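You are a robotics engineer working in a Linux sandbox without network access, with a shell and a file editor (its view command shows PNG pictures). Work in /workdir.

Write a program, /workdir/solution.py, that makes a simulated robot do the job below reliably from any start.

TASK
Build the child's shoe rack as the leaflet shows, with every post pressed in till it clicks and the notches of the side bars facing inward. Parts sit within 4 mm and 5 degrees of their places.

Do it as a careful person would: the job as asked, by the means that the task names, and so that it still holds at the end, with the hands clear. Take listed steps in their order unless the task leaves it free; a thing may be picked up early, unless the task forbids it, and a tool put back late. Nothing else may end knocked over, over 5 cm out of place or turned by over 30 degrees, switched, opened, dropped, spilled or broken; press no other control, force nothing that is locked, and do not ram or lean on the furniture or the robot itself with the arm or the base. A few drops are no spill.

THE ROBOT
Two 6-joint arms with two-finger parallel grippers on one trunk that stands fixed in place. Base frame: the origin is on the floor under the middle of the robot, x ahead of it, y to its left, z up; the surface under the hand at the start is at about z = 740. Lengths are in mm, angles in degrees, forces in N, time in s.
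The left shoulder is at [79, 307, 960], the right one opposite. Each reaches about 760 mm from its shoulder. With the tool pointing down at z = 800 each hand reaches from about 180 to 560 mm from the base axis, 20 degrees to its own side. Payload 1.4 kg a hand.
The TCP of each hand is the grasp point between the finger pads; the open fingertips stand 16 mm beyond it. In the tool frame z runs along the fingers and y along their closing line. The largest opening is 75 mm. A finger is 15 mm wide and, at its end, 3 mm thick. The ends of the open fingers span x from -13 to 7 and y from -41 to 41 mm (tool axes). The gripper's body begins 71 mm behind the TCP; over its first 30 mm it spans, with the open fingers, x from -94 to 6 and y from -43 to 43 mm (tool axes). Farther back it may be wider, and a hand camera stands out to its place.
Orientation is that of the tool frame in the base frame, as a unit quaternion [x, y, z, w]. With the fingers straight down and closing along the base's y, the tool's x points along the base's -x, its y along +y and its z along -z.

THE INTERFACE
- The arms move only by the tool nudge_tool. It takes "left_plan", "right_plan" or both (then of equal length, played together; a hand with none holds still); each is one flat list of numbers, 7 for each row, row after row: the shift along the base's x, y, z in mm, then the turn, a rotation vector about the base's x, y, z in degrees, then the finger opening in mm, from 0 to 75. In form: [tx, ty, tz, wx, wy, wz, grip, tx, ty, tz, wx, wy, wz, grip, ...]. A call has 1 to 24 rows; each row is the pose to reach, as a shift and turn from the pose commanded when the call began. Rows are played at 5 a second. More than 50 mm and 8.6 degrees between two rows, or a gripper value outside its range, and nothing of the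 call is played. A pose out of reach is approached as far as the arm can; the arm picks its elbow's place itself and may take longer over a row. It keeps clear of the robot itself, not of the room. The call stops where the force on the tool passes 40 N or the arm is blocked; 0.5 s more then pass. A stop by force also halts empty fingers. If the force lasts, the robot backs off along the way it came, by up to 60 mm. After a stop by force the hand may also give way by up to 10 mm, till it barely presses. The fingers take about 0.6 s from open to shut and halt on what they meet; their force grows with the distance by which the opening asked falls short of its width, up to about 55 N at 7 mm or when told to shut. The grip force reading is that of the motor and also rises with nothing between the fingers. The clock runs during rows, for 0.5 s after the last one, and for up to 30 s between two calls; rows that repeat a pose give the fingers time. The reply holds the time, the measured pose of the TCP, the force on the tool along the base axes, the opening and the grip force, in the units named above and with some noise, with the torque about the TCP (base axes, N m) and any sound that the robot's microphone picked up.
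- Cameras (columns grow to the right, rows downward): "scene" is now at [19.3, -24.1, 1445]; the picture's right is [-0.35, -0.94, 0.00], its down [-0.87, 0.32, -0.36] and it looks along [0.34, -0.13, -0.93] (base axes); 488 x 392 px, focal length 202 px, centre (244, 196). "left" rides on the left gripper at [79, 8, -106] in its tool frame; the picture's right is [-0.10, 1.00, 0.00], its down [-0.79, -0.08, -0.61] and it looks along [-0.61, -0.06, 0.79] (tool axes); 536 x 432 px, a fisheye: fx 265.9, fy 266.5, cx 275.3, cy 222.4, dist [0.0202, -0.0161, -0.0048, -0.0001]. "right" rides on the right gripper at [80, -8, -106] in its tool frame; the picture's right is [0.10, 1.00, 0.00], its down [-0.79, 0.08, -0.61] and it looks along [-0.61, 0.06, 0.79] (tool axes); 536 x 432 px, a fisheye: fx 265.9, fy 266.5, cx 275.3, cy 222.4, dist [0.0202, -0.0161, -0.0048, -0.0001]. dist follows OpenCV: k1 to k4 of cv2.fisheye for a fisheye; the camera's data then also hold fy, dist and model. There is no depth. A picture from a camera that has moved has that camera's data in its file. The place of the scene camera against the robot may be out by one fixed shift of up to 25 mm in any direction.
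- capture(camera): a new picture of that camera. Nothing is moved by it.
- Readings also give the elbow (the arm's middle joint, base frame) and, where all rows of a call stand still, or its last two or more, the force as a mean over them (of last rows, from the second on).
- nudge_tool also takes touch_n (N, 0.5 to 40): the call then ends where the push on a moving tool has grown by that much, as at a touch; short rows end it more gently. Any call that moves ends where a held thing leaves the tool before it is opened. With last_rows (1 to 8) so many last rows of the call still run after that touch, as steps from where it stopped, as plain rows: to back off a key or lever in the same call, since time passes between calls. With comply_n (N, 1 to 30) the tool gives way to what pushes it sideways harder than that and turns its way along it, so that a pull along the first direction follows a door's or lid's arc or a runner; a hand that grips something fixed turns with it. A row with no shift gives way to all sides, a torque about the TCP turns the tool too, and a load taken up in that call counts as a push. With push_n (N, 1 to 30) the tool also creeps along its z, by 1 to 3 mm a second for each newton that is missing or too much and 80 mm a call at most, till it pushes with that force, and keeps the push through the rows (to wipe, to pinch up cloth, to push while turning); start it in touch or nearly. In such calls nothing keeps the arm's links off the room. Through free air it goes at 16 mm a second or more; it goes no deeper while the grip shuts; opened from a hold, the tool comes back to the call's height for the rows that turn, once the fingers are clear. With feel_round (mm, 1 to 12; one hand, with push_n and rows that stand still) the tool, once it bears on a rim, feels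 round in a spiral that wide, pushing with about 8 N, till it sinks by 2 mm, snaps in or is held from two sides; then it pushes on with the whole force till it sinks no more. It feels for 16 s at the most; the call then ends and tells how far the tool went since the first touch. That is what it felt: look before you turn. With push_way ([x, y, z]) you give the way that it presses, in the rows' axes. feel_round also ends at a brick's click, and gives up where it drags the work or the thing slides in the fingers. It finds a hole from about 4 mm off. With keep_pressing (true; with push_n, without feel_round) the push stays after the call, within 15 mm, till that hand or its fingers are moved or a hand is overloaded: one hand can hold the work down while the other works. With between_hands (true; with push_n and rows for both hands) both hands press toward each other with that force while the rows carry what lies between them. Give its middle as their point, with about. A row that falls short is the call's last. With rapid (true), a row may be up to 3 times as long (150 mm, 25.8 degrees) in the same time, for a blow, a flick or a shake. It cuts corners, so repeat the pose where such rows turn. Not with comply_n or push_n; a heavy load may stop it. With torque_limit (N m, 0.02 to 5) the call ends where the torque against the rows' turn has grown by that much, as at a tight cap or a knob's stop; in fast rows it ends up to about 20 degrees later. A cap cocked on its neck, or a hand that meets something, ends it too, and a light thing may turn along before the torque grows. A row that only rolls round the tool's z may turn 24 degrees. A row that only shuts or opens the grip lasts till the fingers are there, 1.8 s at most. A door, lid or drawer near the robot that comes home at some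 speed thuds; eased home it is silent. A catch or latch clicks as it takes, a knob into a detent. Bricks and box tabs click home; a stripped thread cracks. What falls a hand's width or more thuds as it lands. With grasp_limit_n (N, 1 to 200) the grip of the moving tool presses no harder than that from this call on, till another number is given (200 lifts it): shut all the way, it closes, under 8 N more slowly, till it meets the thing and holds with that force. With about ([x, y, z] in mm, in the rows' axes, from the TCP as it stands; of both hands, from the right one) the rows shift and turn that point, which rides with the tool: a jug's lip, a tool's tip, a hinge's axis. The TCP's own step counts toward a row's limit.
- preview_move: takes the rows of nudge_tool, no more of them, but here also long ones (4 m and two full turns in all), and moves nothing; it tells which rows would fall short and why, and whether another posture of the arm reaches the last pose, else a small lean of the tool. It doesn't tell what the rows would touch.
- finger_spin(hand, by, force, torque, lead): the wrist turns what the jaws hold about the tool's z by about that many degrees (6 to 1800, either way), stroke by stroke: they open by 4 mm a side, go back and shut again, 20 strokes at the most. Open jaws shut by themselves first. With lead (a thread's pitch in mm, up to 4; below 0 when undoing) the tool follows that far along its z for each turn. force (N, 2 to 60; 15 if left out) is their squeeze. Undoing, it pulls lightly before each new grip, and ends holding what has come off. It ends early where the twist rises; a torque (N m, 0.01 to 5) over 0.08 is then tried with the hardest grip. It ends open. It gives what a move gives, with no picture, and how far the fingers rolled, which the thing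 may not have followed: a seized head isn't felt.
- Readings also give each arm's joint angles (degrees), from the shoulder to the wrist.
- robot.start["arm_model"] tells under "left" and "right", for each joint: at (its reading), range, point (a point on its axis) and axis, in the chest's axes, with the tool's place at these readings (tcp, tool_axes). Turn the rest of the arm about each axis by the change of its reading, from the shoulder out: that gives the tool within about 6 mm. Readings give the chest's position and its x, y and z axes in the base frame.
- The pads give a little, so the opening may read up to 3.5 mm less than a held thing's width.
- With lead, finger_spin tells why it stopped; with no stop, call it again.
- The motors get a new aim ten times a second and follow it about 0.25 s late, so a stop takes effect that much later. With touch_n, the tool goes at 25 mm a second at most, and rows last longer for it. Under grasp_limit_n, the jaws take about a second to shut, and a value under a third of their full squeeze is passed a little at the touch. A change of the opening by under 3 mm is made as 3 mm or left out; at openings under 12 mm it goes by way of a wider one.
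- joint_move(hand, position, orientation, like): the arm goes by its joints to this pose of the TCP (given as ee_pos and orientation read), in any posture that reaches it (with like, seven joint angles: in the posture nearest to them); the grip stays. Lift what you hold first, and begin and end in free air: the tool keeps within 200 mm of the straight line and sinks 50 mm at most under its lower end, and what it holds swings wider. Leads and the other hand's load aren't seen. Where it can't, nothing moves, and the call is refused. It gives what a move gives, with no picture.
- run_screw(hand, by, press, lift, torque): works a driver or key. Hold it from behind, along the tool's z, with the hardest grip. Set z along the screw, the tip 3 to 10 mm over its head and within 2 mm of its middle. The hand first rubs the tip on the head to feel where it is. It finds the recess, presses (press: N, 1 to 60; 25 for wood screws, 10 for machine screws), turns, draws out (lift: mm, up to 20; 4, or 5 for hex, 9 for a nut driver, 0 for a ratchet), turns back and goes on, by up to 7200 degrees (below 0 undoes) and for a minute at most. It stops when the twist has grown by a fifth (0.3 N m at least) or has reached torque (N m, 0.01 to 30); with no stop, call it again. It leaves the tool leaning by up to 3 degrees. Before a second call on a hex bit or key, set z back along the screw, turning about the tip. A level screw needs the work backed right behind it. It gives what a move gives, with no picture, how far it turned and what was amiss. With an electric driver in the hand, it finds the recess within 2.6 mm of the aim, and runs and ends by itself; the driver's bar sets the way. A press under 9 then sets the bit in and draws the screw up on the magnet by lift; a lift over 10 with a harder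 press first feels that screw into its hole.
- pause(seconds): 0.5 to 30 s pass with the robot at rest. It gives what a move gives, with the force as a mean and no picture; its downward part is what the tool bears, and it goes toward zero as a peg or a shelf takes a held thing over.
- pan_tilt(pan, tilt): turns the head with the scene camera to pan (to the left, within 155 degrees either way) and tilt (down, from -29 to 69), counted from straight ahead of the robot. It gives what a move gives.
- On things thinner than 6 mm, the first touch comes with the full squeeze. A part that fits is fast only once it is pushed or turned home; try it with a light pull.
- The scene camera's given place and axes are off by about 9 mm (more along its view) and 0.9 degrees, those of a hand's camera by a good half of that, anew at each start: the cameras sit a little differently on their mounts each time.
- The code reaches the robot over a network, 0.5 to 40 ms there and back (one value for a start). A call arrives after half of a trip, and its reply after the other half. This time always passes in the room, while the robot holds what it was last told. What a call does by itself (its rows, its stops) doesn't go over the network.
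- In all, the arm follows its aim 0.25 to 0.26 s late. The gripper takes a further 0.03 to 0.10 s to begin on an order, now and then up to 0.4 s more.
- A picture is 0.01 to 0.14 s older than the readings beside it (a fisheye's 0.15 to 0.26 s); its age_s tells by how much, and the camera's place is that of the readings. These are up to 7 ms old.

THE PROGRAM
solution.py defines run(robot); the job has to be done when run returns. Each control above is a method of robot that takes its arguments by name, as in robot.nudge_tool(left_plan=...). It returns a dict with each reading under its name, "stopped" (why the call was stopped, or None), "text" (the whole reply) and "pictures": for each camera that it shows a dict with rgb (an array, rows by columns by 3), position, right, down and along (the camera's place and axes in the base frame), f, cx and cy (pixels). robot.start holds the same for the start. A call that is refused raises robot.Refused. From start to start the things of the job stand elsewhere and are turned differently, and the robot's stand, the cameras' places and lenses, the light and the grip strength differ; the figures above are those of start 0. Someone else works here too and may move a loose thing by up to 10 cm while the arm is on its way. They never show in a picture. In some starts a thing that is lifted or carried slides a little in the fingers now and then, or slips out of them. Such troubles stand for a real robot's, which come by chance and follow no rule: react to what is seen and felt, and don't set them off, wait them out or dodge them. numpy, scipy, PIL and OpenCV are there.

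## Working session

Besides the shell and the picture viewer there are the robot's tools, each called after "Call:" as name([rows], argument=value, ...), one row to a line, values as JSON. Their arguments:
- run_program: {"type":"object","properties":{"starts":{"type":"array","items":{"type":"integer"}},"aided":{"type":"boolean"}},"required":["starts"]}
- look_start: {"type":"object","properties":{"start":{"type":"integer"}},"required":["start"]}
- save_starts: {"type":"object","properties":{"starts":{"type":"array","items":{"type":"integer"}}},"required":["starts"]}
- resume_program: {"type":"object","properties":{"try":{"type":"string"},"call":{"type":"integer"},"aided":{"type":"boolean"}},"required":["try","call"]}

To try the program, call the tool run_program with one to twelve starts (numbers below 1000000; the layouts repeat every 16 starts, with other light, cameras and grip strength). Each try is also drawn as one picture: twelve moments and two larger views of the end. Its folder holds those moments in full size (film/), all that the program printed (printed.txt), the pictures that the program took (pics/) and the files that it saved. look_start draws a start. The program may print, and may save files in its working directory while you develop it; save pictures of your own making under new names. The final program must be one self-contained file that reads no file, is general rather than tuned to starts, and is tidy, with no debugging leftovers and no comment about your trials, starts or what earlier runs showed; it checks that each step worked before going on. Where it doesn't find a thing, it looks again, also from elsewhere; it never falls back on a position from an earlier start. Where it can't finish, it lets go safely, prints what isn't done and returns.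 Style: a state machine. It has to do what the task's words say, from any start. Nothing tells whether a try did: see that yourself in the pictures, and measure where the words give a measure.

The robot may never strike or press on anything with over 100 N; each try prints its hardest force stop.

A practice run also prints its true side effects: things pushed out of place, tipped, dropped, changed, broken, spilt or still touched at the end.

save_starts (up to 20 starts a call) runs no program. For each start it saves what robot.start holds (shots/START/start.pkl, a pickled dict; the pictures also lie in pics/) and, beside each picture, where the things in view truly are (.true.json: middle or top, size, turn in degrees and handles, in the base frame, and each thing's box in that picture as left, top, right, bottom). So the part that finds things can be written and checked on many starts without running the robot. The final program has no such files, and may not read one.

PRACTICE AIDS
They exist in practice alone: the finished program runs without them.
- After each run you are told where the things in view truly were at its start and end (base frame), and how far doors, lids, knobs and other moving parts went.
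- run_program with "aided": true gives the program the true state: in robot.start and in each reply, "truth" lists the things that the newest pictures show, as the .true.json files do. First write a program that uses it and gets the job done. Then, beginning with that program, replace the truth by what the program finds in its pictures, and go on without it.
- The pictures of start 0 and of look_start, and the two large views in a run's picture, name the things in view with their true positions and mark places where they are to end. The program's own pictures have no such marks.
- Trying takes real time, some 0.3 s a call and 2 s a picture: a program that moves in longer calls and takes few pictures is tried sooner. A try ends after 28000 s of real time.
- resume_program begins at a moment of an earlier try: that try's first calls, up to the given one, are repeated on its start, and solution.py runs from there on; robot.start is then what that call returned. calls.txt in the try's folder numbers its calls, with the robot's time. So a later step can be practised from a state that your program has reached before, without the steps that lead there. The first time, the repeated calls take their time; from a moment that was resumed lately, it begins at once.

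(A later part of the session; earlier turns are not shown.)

Call:
run_program(starts=[102,101,104,108,118,134,117,113,114,115,116,120], aided=true)

```text
start 102: the program ran to its end; ended at 1201 s after 760 calls; force stops 0; side effects: none; picture: runs/031_start102/film.png
truly, at the start (base frame, mm): bottom shelf middle [494.0, 57.0, 753.0], turned -91.0 degrees; middle side bar middle [427.0, 493.0, 760.0], turned 84.0 degrees; middle side bar middle [331.0, 82.0, 760.0], turned 167.0 degrees; rack rail middle [475.0, -158.0, 758.0], turned 0.0 degrees; rack rail middle [475.0, -198.0, 758.0], turned 0.0 degrees; rack rail middle [475.0, -238.0, 758.0], turned 0.0 degrees; top side bar middle [393.0, 428.0, 759.0], turned -97.0 degrees; top side bar middle [399.0, 326.0, 759.0], turned -64.0 degrees; rack rail middle [475.0, -278.0, 758.0], turned 0.0 degrees; rack rail middle [475.0, -318.0, 758.0], turned 0.0 degrees; rack rail middle [475.0, -358.0, 758.0], turned 0.0 degrees; rack post middle [571.0, 427.0, 807.0], turned -90.0 degrees; rack post middle [571.0, 377.0, 807.0], turned -90.0 degrees; rack post middle [571.0, 327.0, 807.0], turned -90.0 degrees; rack post middle [571.0, 277.0, 807.0], turned -90.0 degrees; rack post middle [621.0, 427.0, 807.0], turned -90.0 degrees
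truly, at the end (base frame, mm): bottom shelf middle [494.0, 57.0, 753.0], turned -91.0 degrees; middle side bar middle [490.0, -98.0, 868.0], turned 89.0 degrees; middle side bar middle [498.0, 212.0, 868.0], turned -91.0 degrees; rack rail middle [538.0, 56.0, 1007.0], turned 89.0 degrees; rack rail middle [454.0, 57.0, 874.0], turned 89.0 degrees; rack rail middle [455.0, 56.0, 996.0], turned 89.0 degrees; top side bar middle [490.0, -99.0, 989.0], turned 89.0 degrees; top side bar middle [498.0, 213.0, 989.0], turned -91.0 degrees; rack rail middle [534.0, 54.0, 996.0], turned 89.0 degrees; rack rail middle [494.0, 56.0, 874.0], turned 89.0 degrees; rack rail middle [534.0, 55.0, 874.0], turned 89.0 degrees; rack post middle [418.0, -96.0, 807.0], turned -106.0 degrees; rack post middle [426.0, 214.0, 807.0], turned -91.0 degrees; rack post middle [562.0, -100.0, 807.0], turned 163.0 degrees; rack post middle [570.0, 210.0, 807.0], turned -60.0 degrees; rack post middle [570.0, 211.0, 929.0], turned -32.0 degrees
right top bar, pick: the top bar has been moved
right top bar, set_down: the left arm finds no free way
right top bar, set_down: the left arm finds no free way
right top bar, set_down: the left arm finds no free way
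upper middle rail, lay: the rail doesn't go in
upper middle rail, lay: the rail doesn't go in
upper middle rail, lay: the rail doesn't go in
upper middle rail, lay: the rail doesn't go in
upper middle rail, lay: the rail doesn't go in
upper middle rail, lay: the rail doesn't go in
upper middle rail, lay: the rail doesn't go in
upper middle rail, lay: the rail doesn't go in
upper middle rail, lay: the rail doesn't go in
upper middle rail, secure: a move fell short
upper middle rail: laid several times, but it is not sure that it lies in its notches
The rack is built.
calls 760 real 2332 {'preview_move': 147, 'preview_move n': 117, 'nudge_tool': 1548, 'nudge_tool n': 390, 'capture': 274, 'capture n': 133, 'pause': 183, 'pause n': 120}

start 101: the program ran to its end; ended at 1111 s after 733 calls; force stops 0; side effects: none; picture: runs/031_start101/film.png
truly, at the start (base frame, mm): bottom shelf middle [317.0, -78.0, 753.0], turned -106.0 degrees; middle side bar middle [240.0, 380.0, 760.0], turned 159.0 degrees; middle side bar middle [246.0, 206.0, 760.0], turned 90.0 degrees; rack rail middle [325.0, -309.0, 758.0], turned 0.0 degrees; rack rail middle [325.0, -349.0, 758.0], turned 0.0 degrees; rack rail middle [325.0, -389.0, 758.0], turned 0.0 degrees; top side bar middle [271.0, 262.0, 759.0], turned -94.0 degrees; top side bar middle [261.0, 150.0, 759.0], turned -85.0 degrees; rack rail middle [325.0, -429.0, 758.0], turned 0.0 degrees; rack rail middle [325.0, -469.0, 758.0], turned 0.0 degrees; rack rail middle [325.0, -509.0, 758.0], turned 0.0 degrees; rack post middle [458.0, 329.0, 807.0], turned -104.0 degrees; rack post middle [445.0, 280.0, 807.0], turned -104.0 degrees; rack post middle [433.0, 232.0, 807.0], turned -104.0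 degrees; rack post middle [421.0, 183.0, 807.0], turned -104.0 degrees; rack post middle [506.0, 317.0, 807.0], turned -104.0 degrees
truly, at the end (base frame, mm): bottom shelf middle [317.0, -78.0, 753.0], turned -106.0 degrees; middle side bar middle [274.0, -227.0, 868.0], turned 74.0 degrees; middle side bar middle [360.0, 71.0, 868.0], turned -106.0 degrees; rack rail middle [355.0, -91.0, 996.0], turned 74.0 degrees; rack rail middle [355.0, -91.0, 874.0], turned 74.0 degrees; rack rail middle [278.0, -67.0, 996.0], turned 74.0 degrees; top side bar middle [273.0, -228.0, 989.0], turned 74.0 degrees; top side bar middle [361.0, 71.0, 989.0], turned -106.0 degrees; rack rail middle [317.0, -80.0, 996.0], turned 74.0 degrees; rack rail middle [317.0, -80.0, 874.0], turned 74.0 degrees; rack rail middle [279.0, -69.0, 874.0], turned 74.0 degrees; rack post middle [429.0, 50.0, 929.0], turned -106.0 degrees; rack post middle [205.0, -207.0, 807.0], turned -16.0 degrees; rack post middle [291.0, 91.0, 807.0], turned -106.0 degrees; rack post middle [205.0, -207.0, 929.0], turned 164.0 degrees; rack post middle [291.0, 91.0, 929.0], turned 149.0 degrees
right top bar, pick: the top bar has been moved
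The rack is built.
calls 733 real 1997 {'preview_move': 112, 'preview_move n': 139, 'nudge_tool': 1381, 'nudge_tool n': 375, 'capture': 235, 'capture n': 116, 'pause': 149, 'pause n': 103}

start 104: the program ran to its end; ended at 980 s after 639 calls; force stops 0; side effects: none; picture: runs/031_start104/film.png
truly, at the start (base frame, mm): bottom shelf middle [409.0, 1.0, 753.0], turned -94.0 degrees; middle side bar middle [347.0, 482.0, 760.0], turned -41.0 degrees; middle side bar middle [367.0, 289.0, 760.0], turned -91.0 degrees; rack rail middle [424.0, -223.0, 758.0], turned -1.0 degrees; rack rail middle [424.0, -263.0, 758.0], turned -1.0 degrees; rack rail middle [423.0, -303.0, 758.0], turned -1.0 degrees; top side bar middle [364.0, 351.0, 759.0], turned -95.0 degrees; top side bar middle [589.0, 109.0, 759.0], turned -146.0 degrees; rack rail middle [423.0, -343.0, 758.0], turned -1.0 degrees; rack rail middle [422.0, -383.0, 758.0], turned -1.0 degrees; rack rail middle [421.0, -423.0, 758.0], turned -1.0 degrees; rack post middle [554.0, 410.0, 807.0], turned -103.0 degrees; rack post middle [543.0, 361.0, 807.0], turned -103.0 degrees; rack post middle [532.0, 312.0, 807.0], turned -103.0 degrees; rack post middle [521.0, 264.0, 807.0], turned -103.0 degrees; rack post middle [603.0, 399.0, 807.0], turned -103.0 degrees
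truly, at the end (base frame, mm): bottom shelf middle [417.0, 55.0, 753.0], turned -95.0 degrees; middle side bar middle [431.0, 209.0, 868.0], turned -95.0 degrees; middle side bar middle [403.0, -100.0, 868.0], turned 85.0 degrees; rack rail middle [457.0, 49.0, 996.0], turned 85.0 degrees; rack rail middle [377.0, 57.0, 874.0], turned 85.0 degrees; rack rail middle [377.0, 56.0, 996.0], turned 85.0 degrees; top side bar middle [432.0, 209.0, 989.0], turned -95.0 degrees; top side bar middle [403.0, -101.0, 989.0], turned 85.0 degrees; rack rail middle [417.0, 53.0, 996.0], turned 85.0 degrees; rack rail middle [457.0, 50.0, 874.0], turned 85.0 degrees; rack rail middle [418.0, 53.0, 874.0], turned 85.0 degrees; rack post middle [332.0, -93.0, 807.0], turned -170.0 degrees; rack post middle [360.0, 216.0, 807.0], turned -124.0 degrees; rack post middle [475.0, -106.0, 807.0], turned -155.0 degrees; rack post middle [503.0, 202.0, 807.0], turned -79.0 degrees; rack post middle [331.0, -94.0, 929.0], turned -110.0 degrees
lower near right post, fit: the post and its seat are not seen well enough
upper far left post, set_down: the left arm finds no free way
upper far right post: stopped in row 9 (left hand): the arm was blocked; the commanded pose is now the measured one
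right top bar, fit: the top bar doesn't go in
The rack is built.
calls 639 real 1884 {'preview_move': 123, 'preview_move n': 99, 'nudge_tool': 1237, 'nudge_tool n': 326, 'capture': 244, 'capture n': 114, 'pause': 148, 'pause n': 100}

start 108: the program ran to its end; ended at 996 s after 666 calls; force stops 0; side effects: none; picture: runs/031_start108/film.png
truly, at the start (base frame, mm): bottom shelf middle [351.0, 36.0, 753.0], turned 96.0 degrees; middle side bar middle [273.0, 462.0, 760.0], turned 21.0 degrees; middle side bar middle [236.0, 295.0, 760.0], turned 91.0 degrees; rack rail middle [316.0, -216.0, 758.0], turned 0.0 degrees; rack rail middle [316.0, -256.0, 758.0], turned 0.0 degrees; rack rail middle [316.0, -296.0, 758.0], turned 0.0 degrees; top side bar middle [257.0, 347.0, 759.0], turned -87.0 degrees; top side bar middle [270.0, 242.0, 759.0], turned 90.0 degrees; rack rail middle [316.0, -336.0, 758.0], turned 0.0 degrees; rack rail middle [316.0, -376.0, 758.0], turned 0.0 degrees; rack rail middle [315.0, -416.0, 758.0], turned 0.0 degrees; rack post middle [401.0, 416.0, 807.0], turned -90.0 degrees; rack post middle [402.0, 366.0, 807.0], turned -90.0 degrees; rack post middle [402.0, 316.0, 807.0], turned -90.0 degrees; rack post middle [402.0, 266.0, 807.0], turned -90.0 degrees; rack post middle [451.0, 416.0, 807.0], turned -90.0 degrees
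truly, at the end (base frame, mm): bottom shelf middle [351.0, 36.0, 753.0], turned 96.0 degrees; middle side bar middle [334.0, 190.0, 868.0], turned -84.0 degrees; middle side bar middle [367.0, -118.0, 868.0], turned 96.0 degrees; rack rail middle [350.0, 35.0, 874.0], turned 96.0 degrees; rack rail middle [390.0, 39.0, 874.0], turned 96.0 degrees; rack rail middle [350.0, 34.0, 996.0], turned 96.0 degrees; top side bar middle [367.0, -119.0, 989.0], turned 96.0 degrees; top side bar middle [334.0, 191.0, 989.0], turned -84.0 degrees; rack rail middle [310.0, 29.0, 996.0], turned 96.0 degrees; rack rail middle [310.0, 31.0, 874.0], turned 96.0 degrees; rack rail middle [390.0, 39.0, 996.0], turned 96.0 degrees; rack post middle [296.0, -126.0, 807.0], turned 142.0 degrees; rack post middle [262.0, 183.0, 807.0], turned 157.0 degrees; rack post middle [439.0, -110.0, 807.0], turned -113.0 degrees; rack post middle [262.0, 183.0, 929.0], turned -115.0 degrees; rack post middle [405.0, 198.0, 929.0], turned -144.0 degrees
upper far right post: stopped in row 6 (left hand): the arm was blocked; the commanded pose is now the measured one
left top bar, fit: the top bar doesn't go in
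The rack is built.
calls 666 real 1917 {'preview_move': 93, 'preview_move n': 114, 'nudge_tool': 1335, 'nudge_tool n': 340, 'capture': 237, 'capture n': 113, 'pause': 158, 'pause n': 99}

start 118: the program ran to its end; ended at 1007 s after 681 calls; force stops 0; side effects: none; picture: runs/031_start118/film.png
truly, at the start (base frame, mm): bottom shelf middle [494.0, 57.0, 753.0], turned -91.0 degrees; middle side bar middle [428.0, 493.0, 760.0], turned 84.0 degrees; middle side bar middle [331.0, 82.0, 760.0], turned 167.0 degrees; rack rail middle [475.0, -159.0, 758.0], turned 0.0 degrees; rack rail middle [475.0, -199.0, 758.0], turned 0.0 degrees; rack rail middle [475.0, -239.0, 758.0], turned 0.0 degrees; top side bar middle [393.0, 428.0, 759.0], turned -97.0 degrees; top side bar middle [399.0, 326.0, 759.0], turned -64.0 degrees; rack rail middle [475.0, -279.0, 758.0], turned 0.0 degrees; rack rail middle [475.0, -319.0, 758.0], turned 0.0 degrees; rack rail middle [475.0, -359.0, 758.0], turned 0.0 degrees; rack post middle [571.0, 427.0, 807.0], turned -90.0 degrees; rack post middle [571.0, 377.0, 807.0], turned -90.0 degrees; rack post middle [571.0, 327.0, 807.0], turned -90.0 degrees; rack post middle [571.0, 277.0, 807.0], turned -90.0 degrees; rack post middle [621.0, 427.0, 807.0], turned -90.0 degrees
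truly, at the end (base frame, mm): bottom shelf middle [494.0, 57.0, 753.0], turned -91.0 degrees; middle side bar middle [490.0, -98.0, 868.0], turned 89.0 degrees; middle side bar middle [497.0, 212.0, 868.0], turned -91.0 degrees; rack rail middle [494.0, 55.0, 996.0], turned 89.0 degrees; rack rail middle [454.0, 58.0, 874.0], turned 89.0 degrees; rack rail middle [453.0, 56.0, 996.0], turned 89.0 degrees; top side bar middle [497.0, 213.0, 989.0], turned -91.0 degrees; top side bar middle [490.0, -99.0, 989.0], turned 89.0 degrees; rack rail middle [534.0, 54.0, 996.0], turned 89.0 degrees; rack rail middle [533.0, 56.0, 874.0], turned 89.0 degrees; rack rail middle [494.0, 57.0, 874.0], turned 89.0 degrees; rack post middle [418.0, -96.0, 807.0], turned -107.0 degrees; rack post middle [426.0, 214.0, 807.0], turned -91.0 degrees; rack post middle [562.0, -100.0, 807.0], turned 163.0 degrees; rack post middle [570.0, 210.0, 807.0], turned -166.0 degrees; rack post middle [569.0, 211.0, 929.0], turned -32.0 degrees
lower far left post, fit: the post and its seat are not seen well enough
The rack is built.
calls 681 real 1858 {'preview_move': 68, 'preview_move n': 97, 'nudge_tool': 1292, 'nudge_tool n': 355, 'capture': 255, 'capture n': 121, 'pause': 158, 'pause n': 108}

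start 134: the program ran to its end; ended at 976 s after 659 calls; force stops 0; side effects: none; picture: runs/031_start134/film.png
truly, at the start (base frame, mm): bottom shelf middle [494.0, 57.0, 753.0], turned -91.0 degrees; middle side bar middle [427.0, 493.0, 760.0], turned 84.0 degrees; middle side bar middle [331.0, 82.0, 760.0], turned 167.0 degrees; rack rail middle [475.0, -158.0, 758.0], turned 0.0 degrees; rack rail middle [475.0, -198.0, 758.0], turned 0.0 degrees; rack rail middle [475.0, -238.0, 758.0], turned 0.0 degrees; top side bar middle [393.0, 428.0, 759.0], turned -97.0 degrees; top side bar middle [399.0, 326.0, 759.0], turned -64.0 degrees; rack rail middle [475.0, -278.0, 758.0], turned 0.0 degrees; rack rail middle [475.0, -318.0, 758.0], turned 0.0 degrees; rack rail middle [475.0, -358.0, 758.0], turned 0.0 degrees; rack post middle [571.0, 427.0, 807.0], turned -90.0 degrees; rack post middle [571.0, 377.0, 807.0], turned -90.0 degrees; rack post middle [571.0, 327.0, 807.0], turned -90.0 degrees; rack post middle [571.0, 277.0, 807.0], turned -90.0 degrees; rack post middle [621.0, 427.0, 807.0], turned -90.0 degrees
truly, at the end (base frame, mm): bottom shelf middle [494.0, 57.0, 753.0], turned -91.0 degrees; middle side bar middle [490.0, -98.0, 868.0], turned 89.0 degrees; middle side bar middle [498.0, 212.0, 868.0], turned -91.0 degrees; rack rail middle [495.0, 55.0, 996.0], turned 89.0 degrees; rack rail middle [454.0, 57.0, 874.0], turned 89.0 degrees; rack rail middle [454.0, 56.0, 996.0], turned 89.0 degrees; top side bar middle [498.0, 213.0, 989.0], turned -91.0 degrees; top side bar middle [490.0, -99.0, 989.0], turned 89.0 degrees; rack rail middle [535.0, 54.0, 996.0], turned 89.0 degrees; rack rail middle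 [494.0, 56.0, 874.0], turned 89.0 degrees; rack rail middle [534.0, 55.0, 874.0], turned 89.0 degrees; rack post middle [418.0, -96.0, 807.0], turned -107.0 degrees; rack post middle [426.0, 214.0, 807.0], turned -91.0 degrees; rack post middle [562.0, -100.0, 807.0], turned 177.0 degrees; rack post middle [570.0, 210.0, 807.0], turned -61.0 degrees; rack post middle [570.0, 211.0, 929.0], turned -106.0 degrees
upper far left post, fit: the post and its seat are not seen well enough
The rack is built.
calls 659 real 1862 {'preview_move': 65, 'preview_move n': 90, 'nudge_tool': 1302, 'nudge_tool n': 350, 'capture': 255, 'capture n': 116, 'pause': 157, 'pause n': 103}

start 117: the program ran to its end; ended at 989 s after 656 calls; force stops 0; side effects: none; picture: runs/031_start117/film.png
truly, at the start (base frame, mm): bottom shelf middle [317.0, -78.0, 753.0], turned -106.0 degrees; middle side bar middle [240.0, 380.0, 760.0], turned 159.0 degrees; middle side bar middle [246.0, 206.0, 760.0], turned 90.0 degrees; rack rail middle [325.0, -309.0, 758.0], turned 0.0 degrees; rack rail middle [325.0, -349.0, 758.0], turned 0.0 degrees; rack rail middle [325.0, -389.0, 758.0], turned 0.0 degrees; top side bar middle [271.0, 262.0, 759.0], turned -94.0 degrees; top side bar middle [261.0, 150.0, 759.0], turned -85.0 degrees; rack rail middle [325.0, -429.0, 758.0], turned 0.0 degrees; rack rail middle [325.0, -469.0, 758.0], turned 0.0 degrees; rack rail middle [325.0, -509.0, 758.0], turned 0.0 degrees; rack post middle [458.0, 329.0, 807.0], turned -104.0 degrees; rack post middle [445.0, 280.0, 807.0], turned -104.0 degrees; rack post middle [433.0, 232.0, 807.0], turned -104.0 degrees; rack post middle [421.0, 183.0, 807.0], turned -104.0 degrees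; rack post middle [506.0, 317.0, 807.0], turned -104.0 degrees
truly, at the end (base frame, mm): bottom shelf middle [317.0, -78.0, 753.0], turned -106.0 degrees; middle side bar middle [274.0, -227.0, 868.0], turned 74.0 degrees; middle side bar middle [360.0, 71.0, 868.0], turned -106.0 degrees; rack rail middle [316.0, -80.0, 996.0], turned 74.0 degrees; rack rail middle [355.0, -91.0, 874.0], turned 74.0 degrees; rack rail middle [278.0, -68.0, 996.0], turned 74.0 degrees; top side bar middle [273.0, -228.0, 989.0], turned 74.0 degrees; top side bar middle [361.0, 71.0, 989.0], turned -106.0 degrees; rack rail middle [355.0, -89.0, 996.0], turned 74.0 degrees; rack rail middle [317.0, -79.0, 874.0], turned 74.0 degrees; rack rail middle [278.0, -68.0, 874.0], turned 74.0 degrees; rack post middle [429.0, 51.0, 929.0], turned -106.0 degrees; rack post middle [205.0, -207.0, 807.0], turned -16.0 degrees; rack post middle [291.0, 91.0, 807.0], turned -121.0 degrees; rack post middle [204.0, -208.0, 929.0], turned 162.0 degrees; rack post middle [291.0, 91.0, 929.0], turned 149.0 degrees
The rack is built.
calls 656 real 1814 {'preview_move': 92, 'preview_move n': 117, 'nudge_tool': 1267, 'nudge_tool n': 340, 'capture': 218, 'capture n': 106, 'pause': 136, 'pause n': 93}

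start 113: the program ran to its end; ended at 893 s after 586 calls; force stops 0; side effects: none; picture: runs/031_start113/film.png
truly, at the start (base frame, mm): bottom shelf middle [392.0, 93.0, 753.0], turned -88.0 degrees; middle side bar middle [281.0, 538.0, 760.0], turned 18.0 degrees; middle side bar middle [299.0, 392.0, 760.0], turned 92.0 degrees; rack rail middle [371.0, -144.0, 758.0], turned -1.0 degrees; rack rail middle [370.0, -184.0, 758.0], turned -1.0 degrees; rack rail middle [370.0, -224.0, 758.0], turned -1.0 degrees; top side bar middle [379.0, 509.0, 759.0], turned 178.0 degrees; top side bar middle [320.0, 292.0, 759.0], turned 90.0 degrees; rack rail middle [369.0, -264.0, 758.0], turned -1.0 degrees; rack rail middle [368.0, -304.0, 758.0], turned -1.0 degrees; rack rail middle [368.0, -344.0, 758.0], turned -1.0 degrees; rack post middle [486.0, 472.0, 807.0], turned -102.0 degrees; rack post middle [475.0, 423.0, 807.0], turned -102.0 degrees; rack post middle [465.0, 374.0, 807.0], turned -102.0 degrees; rack post middle [454.0, 325.0, 807.0], turned -102.0 degrees; rack post middle [535.0, 462.0, 807.0], turned -102.0 degrees
truly, at the end (base frame, mm): bottom shelf middle [392.0, 93.0, 753.0], turned -88.0 degrees; middle side bar middle [387.0, 248.0, 868.0], turned -88.0 degrees; middle side bar middle [397.0, -62.0, 868.0], turned 92.0 degrees; rack rail middle [391.0, 91.0, 996.0], turned 92.0 degrees; rack rail middle [352.0, 90.0, 874.0], turned 92.0 degrees; rack rail middle [352.0, 89.0, 996.0], turned 92.0 degrees; top side bar middle [397.0, -63.0, 989.0], turned 92.0 degrees; top side bar middle [387.0, 249.0, 989.0], turned -88.0 degrees; rack rail middle [432.0, 94.0, 996.0], turned 92.0 degrees; rack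 rail middle [432.0, 93.0, 874.0], turned 92.0 degrees; rack rail middle [392.0, 92.0, 874.0], turned 92.0 degrees; rack post middle [469.0, -60.0, 929.0], turned 122.0 degrees; rack post middle [315.0, 246.0, 807.0], turned -103.0 degrees; rack post middle [469.0, -60.0, 807.0], turned -118.0 degrees; rack post middle [459.0, 250.0, 807.0], turned -88.0 degrees; rack post middle [325.0, -65.0, 929.0], turned -133.0 degrees
lower near right post, fit: the post and its seat are not seen well enough
The rack is built.
calls 586 real 1656 {'preview_move': 77, 'preview_move n': 96, 'nudge_tool': 1159, 'nudge_tool n': 307, 'capture': 203, 'capture n': 98, 'pause': 134, 'pause n': 85}

start 114: the program ran to its end; ended at 1046 s after 669 calls; force stops 0; side effects: none; picture: runs/031_start114/film.png
truly, at the start (base frame, mm): bottom shelf middle [369.0, 33.0, 753.0], turned -86.0 degrees; middle side bar middle [289.0, 489.0, 760.0], turned 66.0 degrees; middle side bar middle [244.0, 280.0, 760.0], turned 72.0 degrees; rack rail middle [324.0, -202.0, 758.0], turned -2.0 degrees; rack rail middle [323.0, -242.0, 758.0], turned -2.0 degrees; rack rail middle [322.0, -282.0, 758.0], turned -2.0 degrees; top side bar middle [242.0, 395.0, 759.0], turned -85.0 degrees; top side bar middle [214.0, 43.0, 759.0], turned -1.0 degrees; rack rail middle [321.0, -322.0, 758.0], turned -2.0 degrees; rack rail middle [319.0, -362.0, 758.0], turned -2.0 degrees; rack rail middle [318.0, -402.0, 758.0], turned -2.0 degrees; rack post middle [440.0, 428.0, 807.0], turned -98.0 degrees; rack post middle [434.0, 379.0, 807.0], turned -98.0 degrees; rack post middle [427.0, 329.0, 807.0], turned -98.0 degrees; rack post middle [420.0, 279.0, 807.0], turned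 -98.0 degrees; rack post middle [490.0, 421.0, 807.0], turned -98.0 degrees
truly, at the end (base frame, mm): bottom shelf middle [369.0, 33.0, 753.0], turned -86.0 degrees; middle side bar middle [358.0, 187.0, 868.0], turned -86.0 degrees; middle side bar middle [379.0, -122.0, 868.0], turned 94.0 degrees; rack rail middle [409.0, 34.0, 996.0], turned 94.0 degrees; rack rail middle [369.0, 32.0, 874.0], turned 94.0 degrees; rack rail middle [329.0, 27.0, 996.0], turned 94.0 degrees; top side bar middle [379.0, -123.0, 989.0], turned 94.0 degrees; top side bar middle [358.0, 188.0, 989.0], turned -87.0 degrees; rack rail middle [369.0, 31.0, 996.0], turned 94.0 degrees; rack rail middle [409.0, 34.0, 874.0], turned 94.0 degrees; rack rail middle [329.0, 29.0, 874.0], turned 94.0 degrees; rack post middle [307.0, -127.0, 807.0], turned -176.0 degrees; rack post middle [287.0, 183.0, 807.0], turned -101.0 degrees; rack post middle [451.0, -117.0, 807.0], turned -131.0 degrees; rack post middle [307.0, -127.0, 929.0], turned -86.0 degrees; rack post middle [286.0, 183.0, 929.0], turned -116.0 degrees
lower near right post, fit: the post and its seat are not seen well enough
lower near right post, fit: the post and its seat are not seen well enough
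lower near right post, fit: the post and its seat are not seen well enough
upper far right post: stopped in row 8 (left hand): the arm was blocked; the commanded pose is now the measured one
The rack is built.
calls 669 real 2041 {'preview_move': 127, 'preview_move n': 118, 'nudge_tool': 1401, 'nudge_tool n': 342, 'capture': 235, 'capture n': 111, 'pause': 156, 'pause n': 98}

start 115: the program ran to its end; ended at 973 s after 619 calls; force stops 0; side effects: none; picture: runs/031_start115/film.png
truly, at the start (base frame, mm): bottom shelf middle [451.0, -72.0, 753.0], turned -100.0 degrees; middle side bar middle [449.0, 381.0, 760.0], turned 29.0 degrees; middle side bar middle [415.0, 199.0, 760.0], turned 97.0 degrees; rack rail middle [475.0, -309.0, 758.0], turned 0.0 degrees; rack rail middle [475.0, -349.0, 758.0], turned 0.0 degrees; rack rail middle [475.0, -389.0, 758.0], turned 0.0 degrees; top side bar middle [677.0, 175.0, 759.0], turned -10.0 degrees; top side bar middle [414.0, 143.0, 759.0], turned 88.0 degrees; rack rail middle [475.0, -429.0, 758.0], turned 0.0 degrees; rack rail middle [475.0, -469.0, 758.0], turned 0.0 degrees; rack rail middle [475.0, -509.0, 758.0], turned 0.0 degrees; rack post middle [560.0, 310.0, 807.0], turned -92.0 degrees; rack post middle [558.0, 260.0, 807.0], turned -92.0 degrees; rack post middle [556.0, 210.0, 807.0], turned -92.0 degrees; rack post middle [554.0, 160.0, 807.0], turned -92.0 degrees; rack post middle [609.0, 308.0, 807.0], turned -92.0 degrees
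truly, at the end (base frame, mm): bottom shelf middle [451.0, -72.0, 753.0], turned -100.0 degrees; middle side bar middle [479.0, 81.0, 868.0], turned -100.0 degrees; middle side bar middle [424.0, -225.0, 868.0], turned 80.0 degrees; rack rail middle [490.0, -81.0, 996.0], turned 80.0 degrees; rack rail middle [491.0, -81.0, 874.0], turned 80.0 degrees; rack rail middle [411.0, -68.0, 996.0], turned 80.0 degrees; top side bar middle [479.0, 82.0, 989.0], turned -100.0 degrees; top side bar middle [423.0, -226.0, 989.0], turned 80.0 degrees; rack rail middle [451.0, -74.0, 996.0], turned 80.0 degrees; rack rail middle [451.0, -74.0, 874.0], turned 80.0 degrees; rack rail middle [412.0, -66.0, 874.0], turned 80.0 degrees; rack post middle [550.0, 67.0, 807.0], turned -131.0 degrees; rack post middle [408.0, 93.0, 807.0], turned -130.0 degrees; rack post middle [352.0, -212.0, 807.0], turned -130.0 degrees; rack post middle [494.0, -238.0, 807.0], turned -39.0 degrees; rack post middle [550.0, 68.0, 929.0], turned -101.0 degrees
The rack is built.
calls 619 real 1829 {'preview_move': 89, 'preview_move n': 97, 'nudge_tool': 1274, 'nudge_tool n': 325, 'capture': 226, 'capture n': 105, 'pause': 145, 'pause n': 92}

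start 116: the program ran to its end; ended at 1071 s after 703 calls; force stops 0; side effects: none; picture: runs/031_start116/film.png
truly, at the start (base frame, mm): bottom shelf middle [447.0, -34.0, 753.0], turned -98.0 degrees; middle side bar middle [379.0, 434.0, 760.0], turned 153.0 degrees; middle side bar middle [388.0, 208.0, 760.0], turned 83.0 degrees; rack rail middle [475.0, -259.0, 758.0], turned 0.0 degrees; rack rail middle [475.0, -299.0, 758.0], turned 0.0 degrees; rack rail middle [475.0, -339.0, 758.0], turned 0.0 degrees; top side bar middle [421.0, 300.0, 759.0], turned -93.0 degrees; top side bar middle [590.0, 407.0, 759.0], turned -93.0 degrees; rack rail middle [475.0, -379.0, 758.0], turned 0.0 degrees; rack rail middle [475.0, -419.0, 758.0], turned 0.0 degrees; rack rail middle [475.0, -459.0, 758.0], turned 0.0 degrees; rack post middle [566.0, 336.0, 807.0], turned -90.0 degrees; rack post middle [566.0, 286.0, 807.0], turned -90.0 degrees; rack post middle [566.0, 236.0, 807.0], turned -90.0 degrees; rack post middle [566.0, 186.0, 807.0], turned -90.0 degrees; rack post middle [616.0, 336.0, 807.0], turned -90.0 degrees
truly, at the end (base frame, mm): bottom shelf middle [447.0, -34.0, 753.0], turned -98.0 degrees; middle side bar middle [425.0, -188.0, 868.0], turned 82.0 degrees; middle side bar middle [469.0, 120.0, 868.0], turned -98.0 degrees; rack rail middle [446.0, -36.0, 996.0], turned 82.0 degrees; rack rail middle [487.0, -41.0, 874.0], turned 82.0 degrees; rack rail middle [407.0, -31.0, 996.0], turned 82.0 degrees; top side bar middle [425.0, -189.0, 989.0], turned 82.0 degrees; top side bar middle [470.0, 120.0, 989.0], turned -98.0 degrees; rack rail middle [486.0, -42.0, 996.0], turned 82.0 degrees; rack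 rail middle [447.0, -35.0, 874.0], turned 82.0 degrees; rack rail middle [408.0, -30.0, 874.0], turned 82.0 degrees; rack post middle [541.0, 109.0, 807.0], turned -39.0 degrees; rack post middle [398.0, 130.0, 807.0], turned -83.0 degrees; rack post middle [354.0, -177.0, 807.0], turned -173.0 degrees; rack post middle [496.0, -198.0, 807.0], turned -37.0 degrees; rack post middle [541.0, 109.0, 929.0], turned -113.0 degrees
right middle bar, fit: the middle bar or the shelf has moved
The rack is built.
calls 703 real 1959 {'preview_move': 81, 'preview_move n': 106, 'nudge_tool': 1387, 'nudge_tool n': 374, 'capture': 244, 'capture n': 118, 'pause': 151, 'pause n': 105}

start 120: the program ran to its end; ended at 956 s after 619 calls; force stops 0; side effects: none; picture: runs/031_start120/film.png
truly, at the start (base frame, mm): bottom shelf middle [409.0, 1.0, 753.0], turned -94.0 degrees; middle side bar middle [347.0, 482.0, 760.0], turned -41.0 degrees; middle side bar middle [367.0, 289.0, 760.0], turned -91.0 degrees; rack rail middle [424.0, -224.0, 758.0], turned -1.0 degrees; rack rail middle [424.0, -263.0, 758.0], turned -1.0 degrees; rack rail middle [423.0, -303.0, 758.0], turned -1.0 degrees; top side bar middle [364.0, 351.0, 759.0], turned -95.0 degrees; top side bar middle [589.0, 109.0, 759.0], turned -146.0 degrees; rack rail middle [422.0, -343.0, 758.0], turned -1.0 degrees; rack rail middle [422.0, -383.0, 758.0], turned -1.0 degrees; rack rail middle [421.0, -423.0, 758.0], turned -1.0 degrees; rack post middle [555.0, 410.0, 807.0], turned -103.0 degrees; rack post middle [544.0, 361.0, 807.0], turned -103.0 degrees; rack post middle [533.0, 312.0, 807.0], turned -103.0 degrees; rack post middle [522.0, 263.0, 807.0], turned -103.0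 degrees; rack post middle [603.0, 399.0, 807.0], turned -103.0 degrees
truly, at the end (base frame, mm): bottom shelf middle [409.0, 1.0, 753.0], turned -94.0 degrees; middle side bar middle [399.0, -154.0, 868.0], turned 86.0 degrees; middle side bar middle [421.0, 155.0, 868.0], turned -94.0 degrees; rack rail middle [410.0, -1.0, 996.0], turned 86.0 degrees; rack rail middle [449.0, -4.0, 874.0], turned 86.0 degrees; rack rail middle [370.0, 1.0, 996.0], turned 86.0 degrees; top side bar middle [399.0, -155.0, 989.0], turned 86.0 degrees; top side bar middle [421.0, 156.0, 989.0], turned -94.0 degrees; rack rail middle [450.0, -3.0, 996.0], turned 86.0 degrees; rack rail middle [410.0, -1.0, 874.0], turned 86.0 degrees; rack rail middle [370.0, 2.0, 874.0], turned 86.0 degrees; rack post middle [327.0, -149.0, 807.0], turned 131.0 degrees; rack post middle [349.0, 160.0, 807.0], turned -124.0 degrees; rack post middle [470.0, -159.0, 807.0], turned 130.0 degrees; rack post middle [492.0, 150.0, 807.0], turned -79.0 degrees; rack post middle [327.0, -150.0, 929.0], turned -124.0 degrees
lower far right post: stopped in row 6 (left hand): the arm was blocked; the commanded pose is now the measured one
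The rack is built.
calls 619 real 1862 {'preview_move': 86, 'preview_move n': 90, 'nudge_tool': 1309, 'nudge_tool n': 334, 'capture': 230, 'capture n': 104, 'pause': 138, 'pause n': 91}
```

```bash
cd /workdir && cp -r src src_bak_031 && ls runs | tail -15 && wc -l src/* && grep -n "" runs/031_start102/printed.txt | tail -50
```

```text
030_start110
030_start111
030_start112
031_start101
031_start102
031_start104
031_start108
031_start113
031_start114
031_start115
031_start116
031_start117
031_start118
031_start120
031_start134
      0 src/__pycache__
    230 src/a_geometry.py
    261 src/b_shapes.py
    221 src/c_belief.py
    622 src/d_sight.py
    158 src/e_room.py
    222 src/f_arm.py
    310 src/g_plan.py
    714 src/h_job.py
   2738 totalwc: src/__pycache__: Is a directory
```

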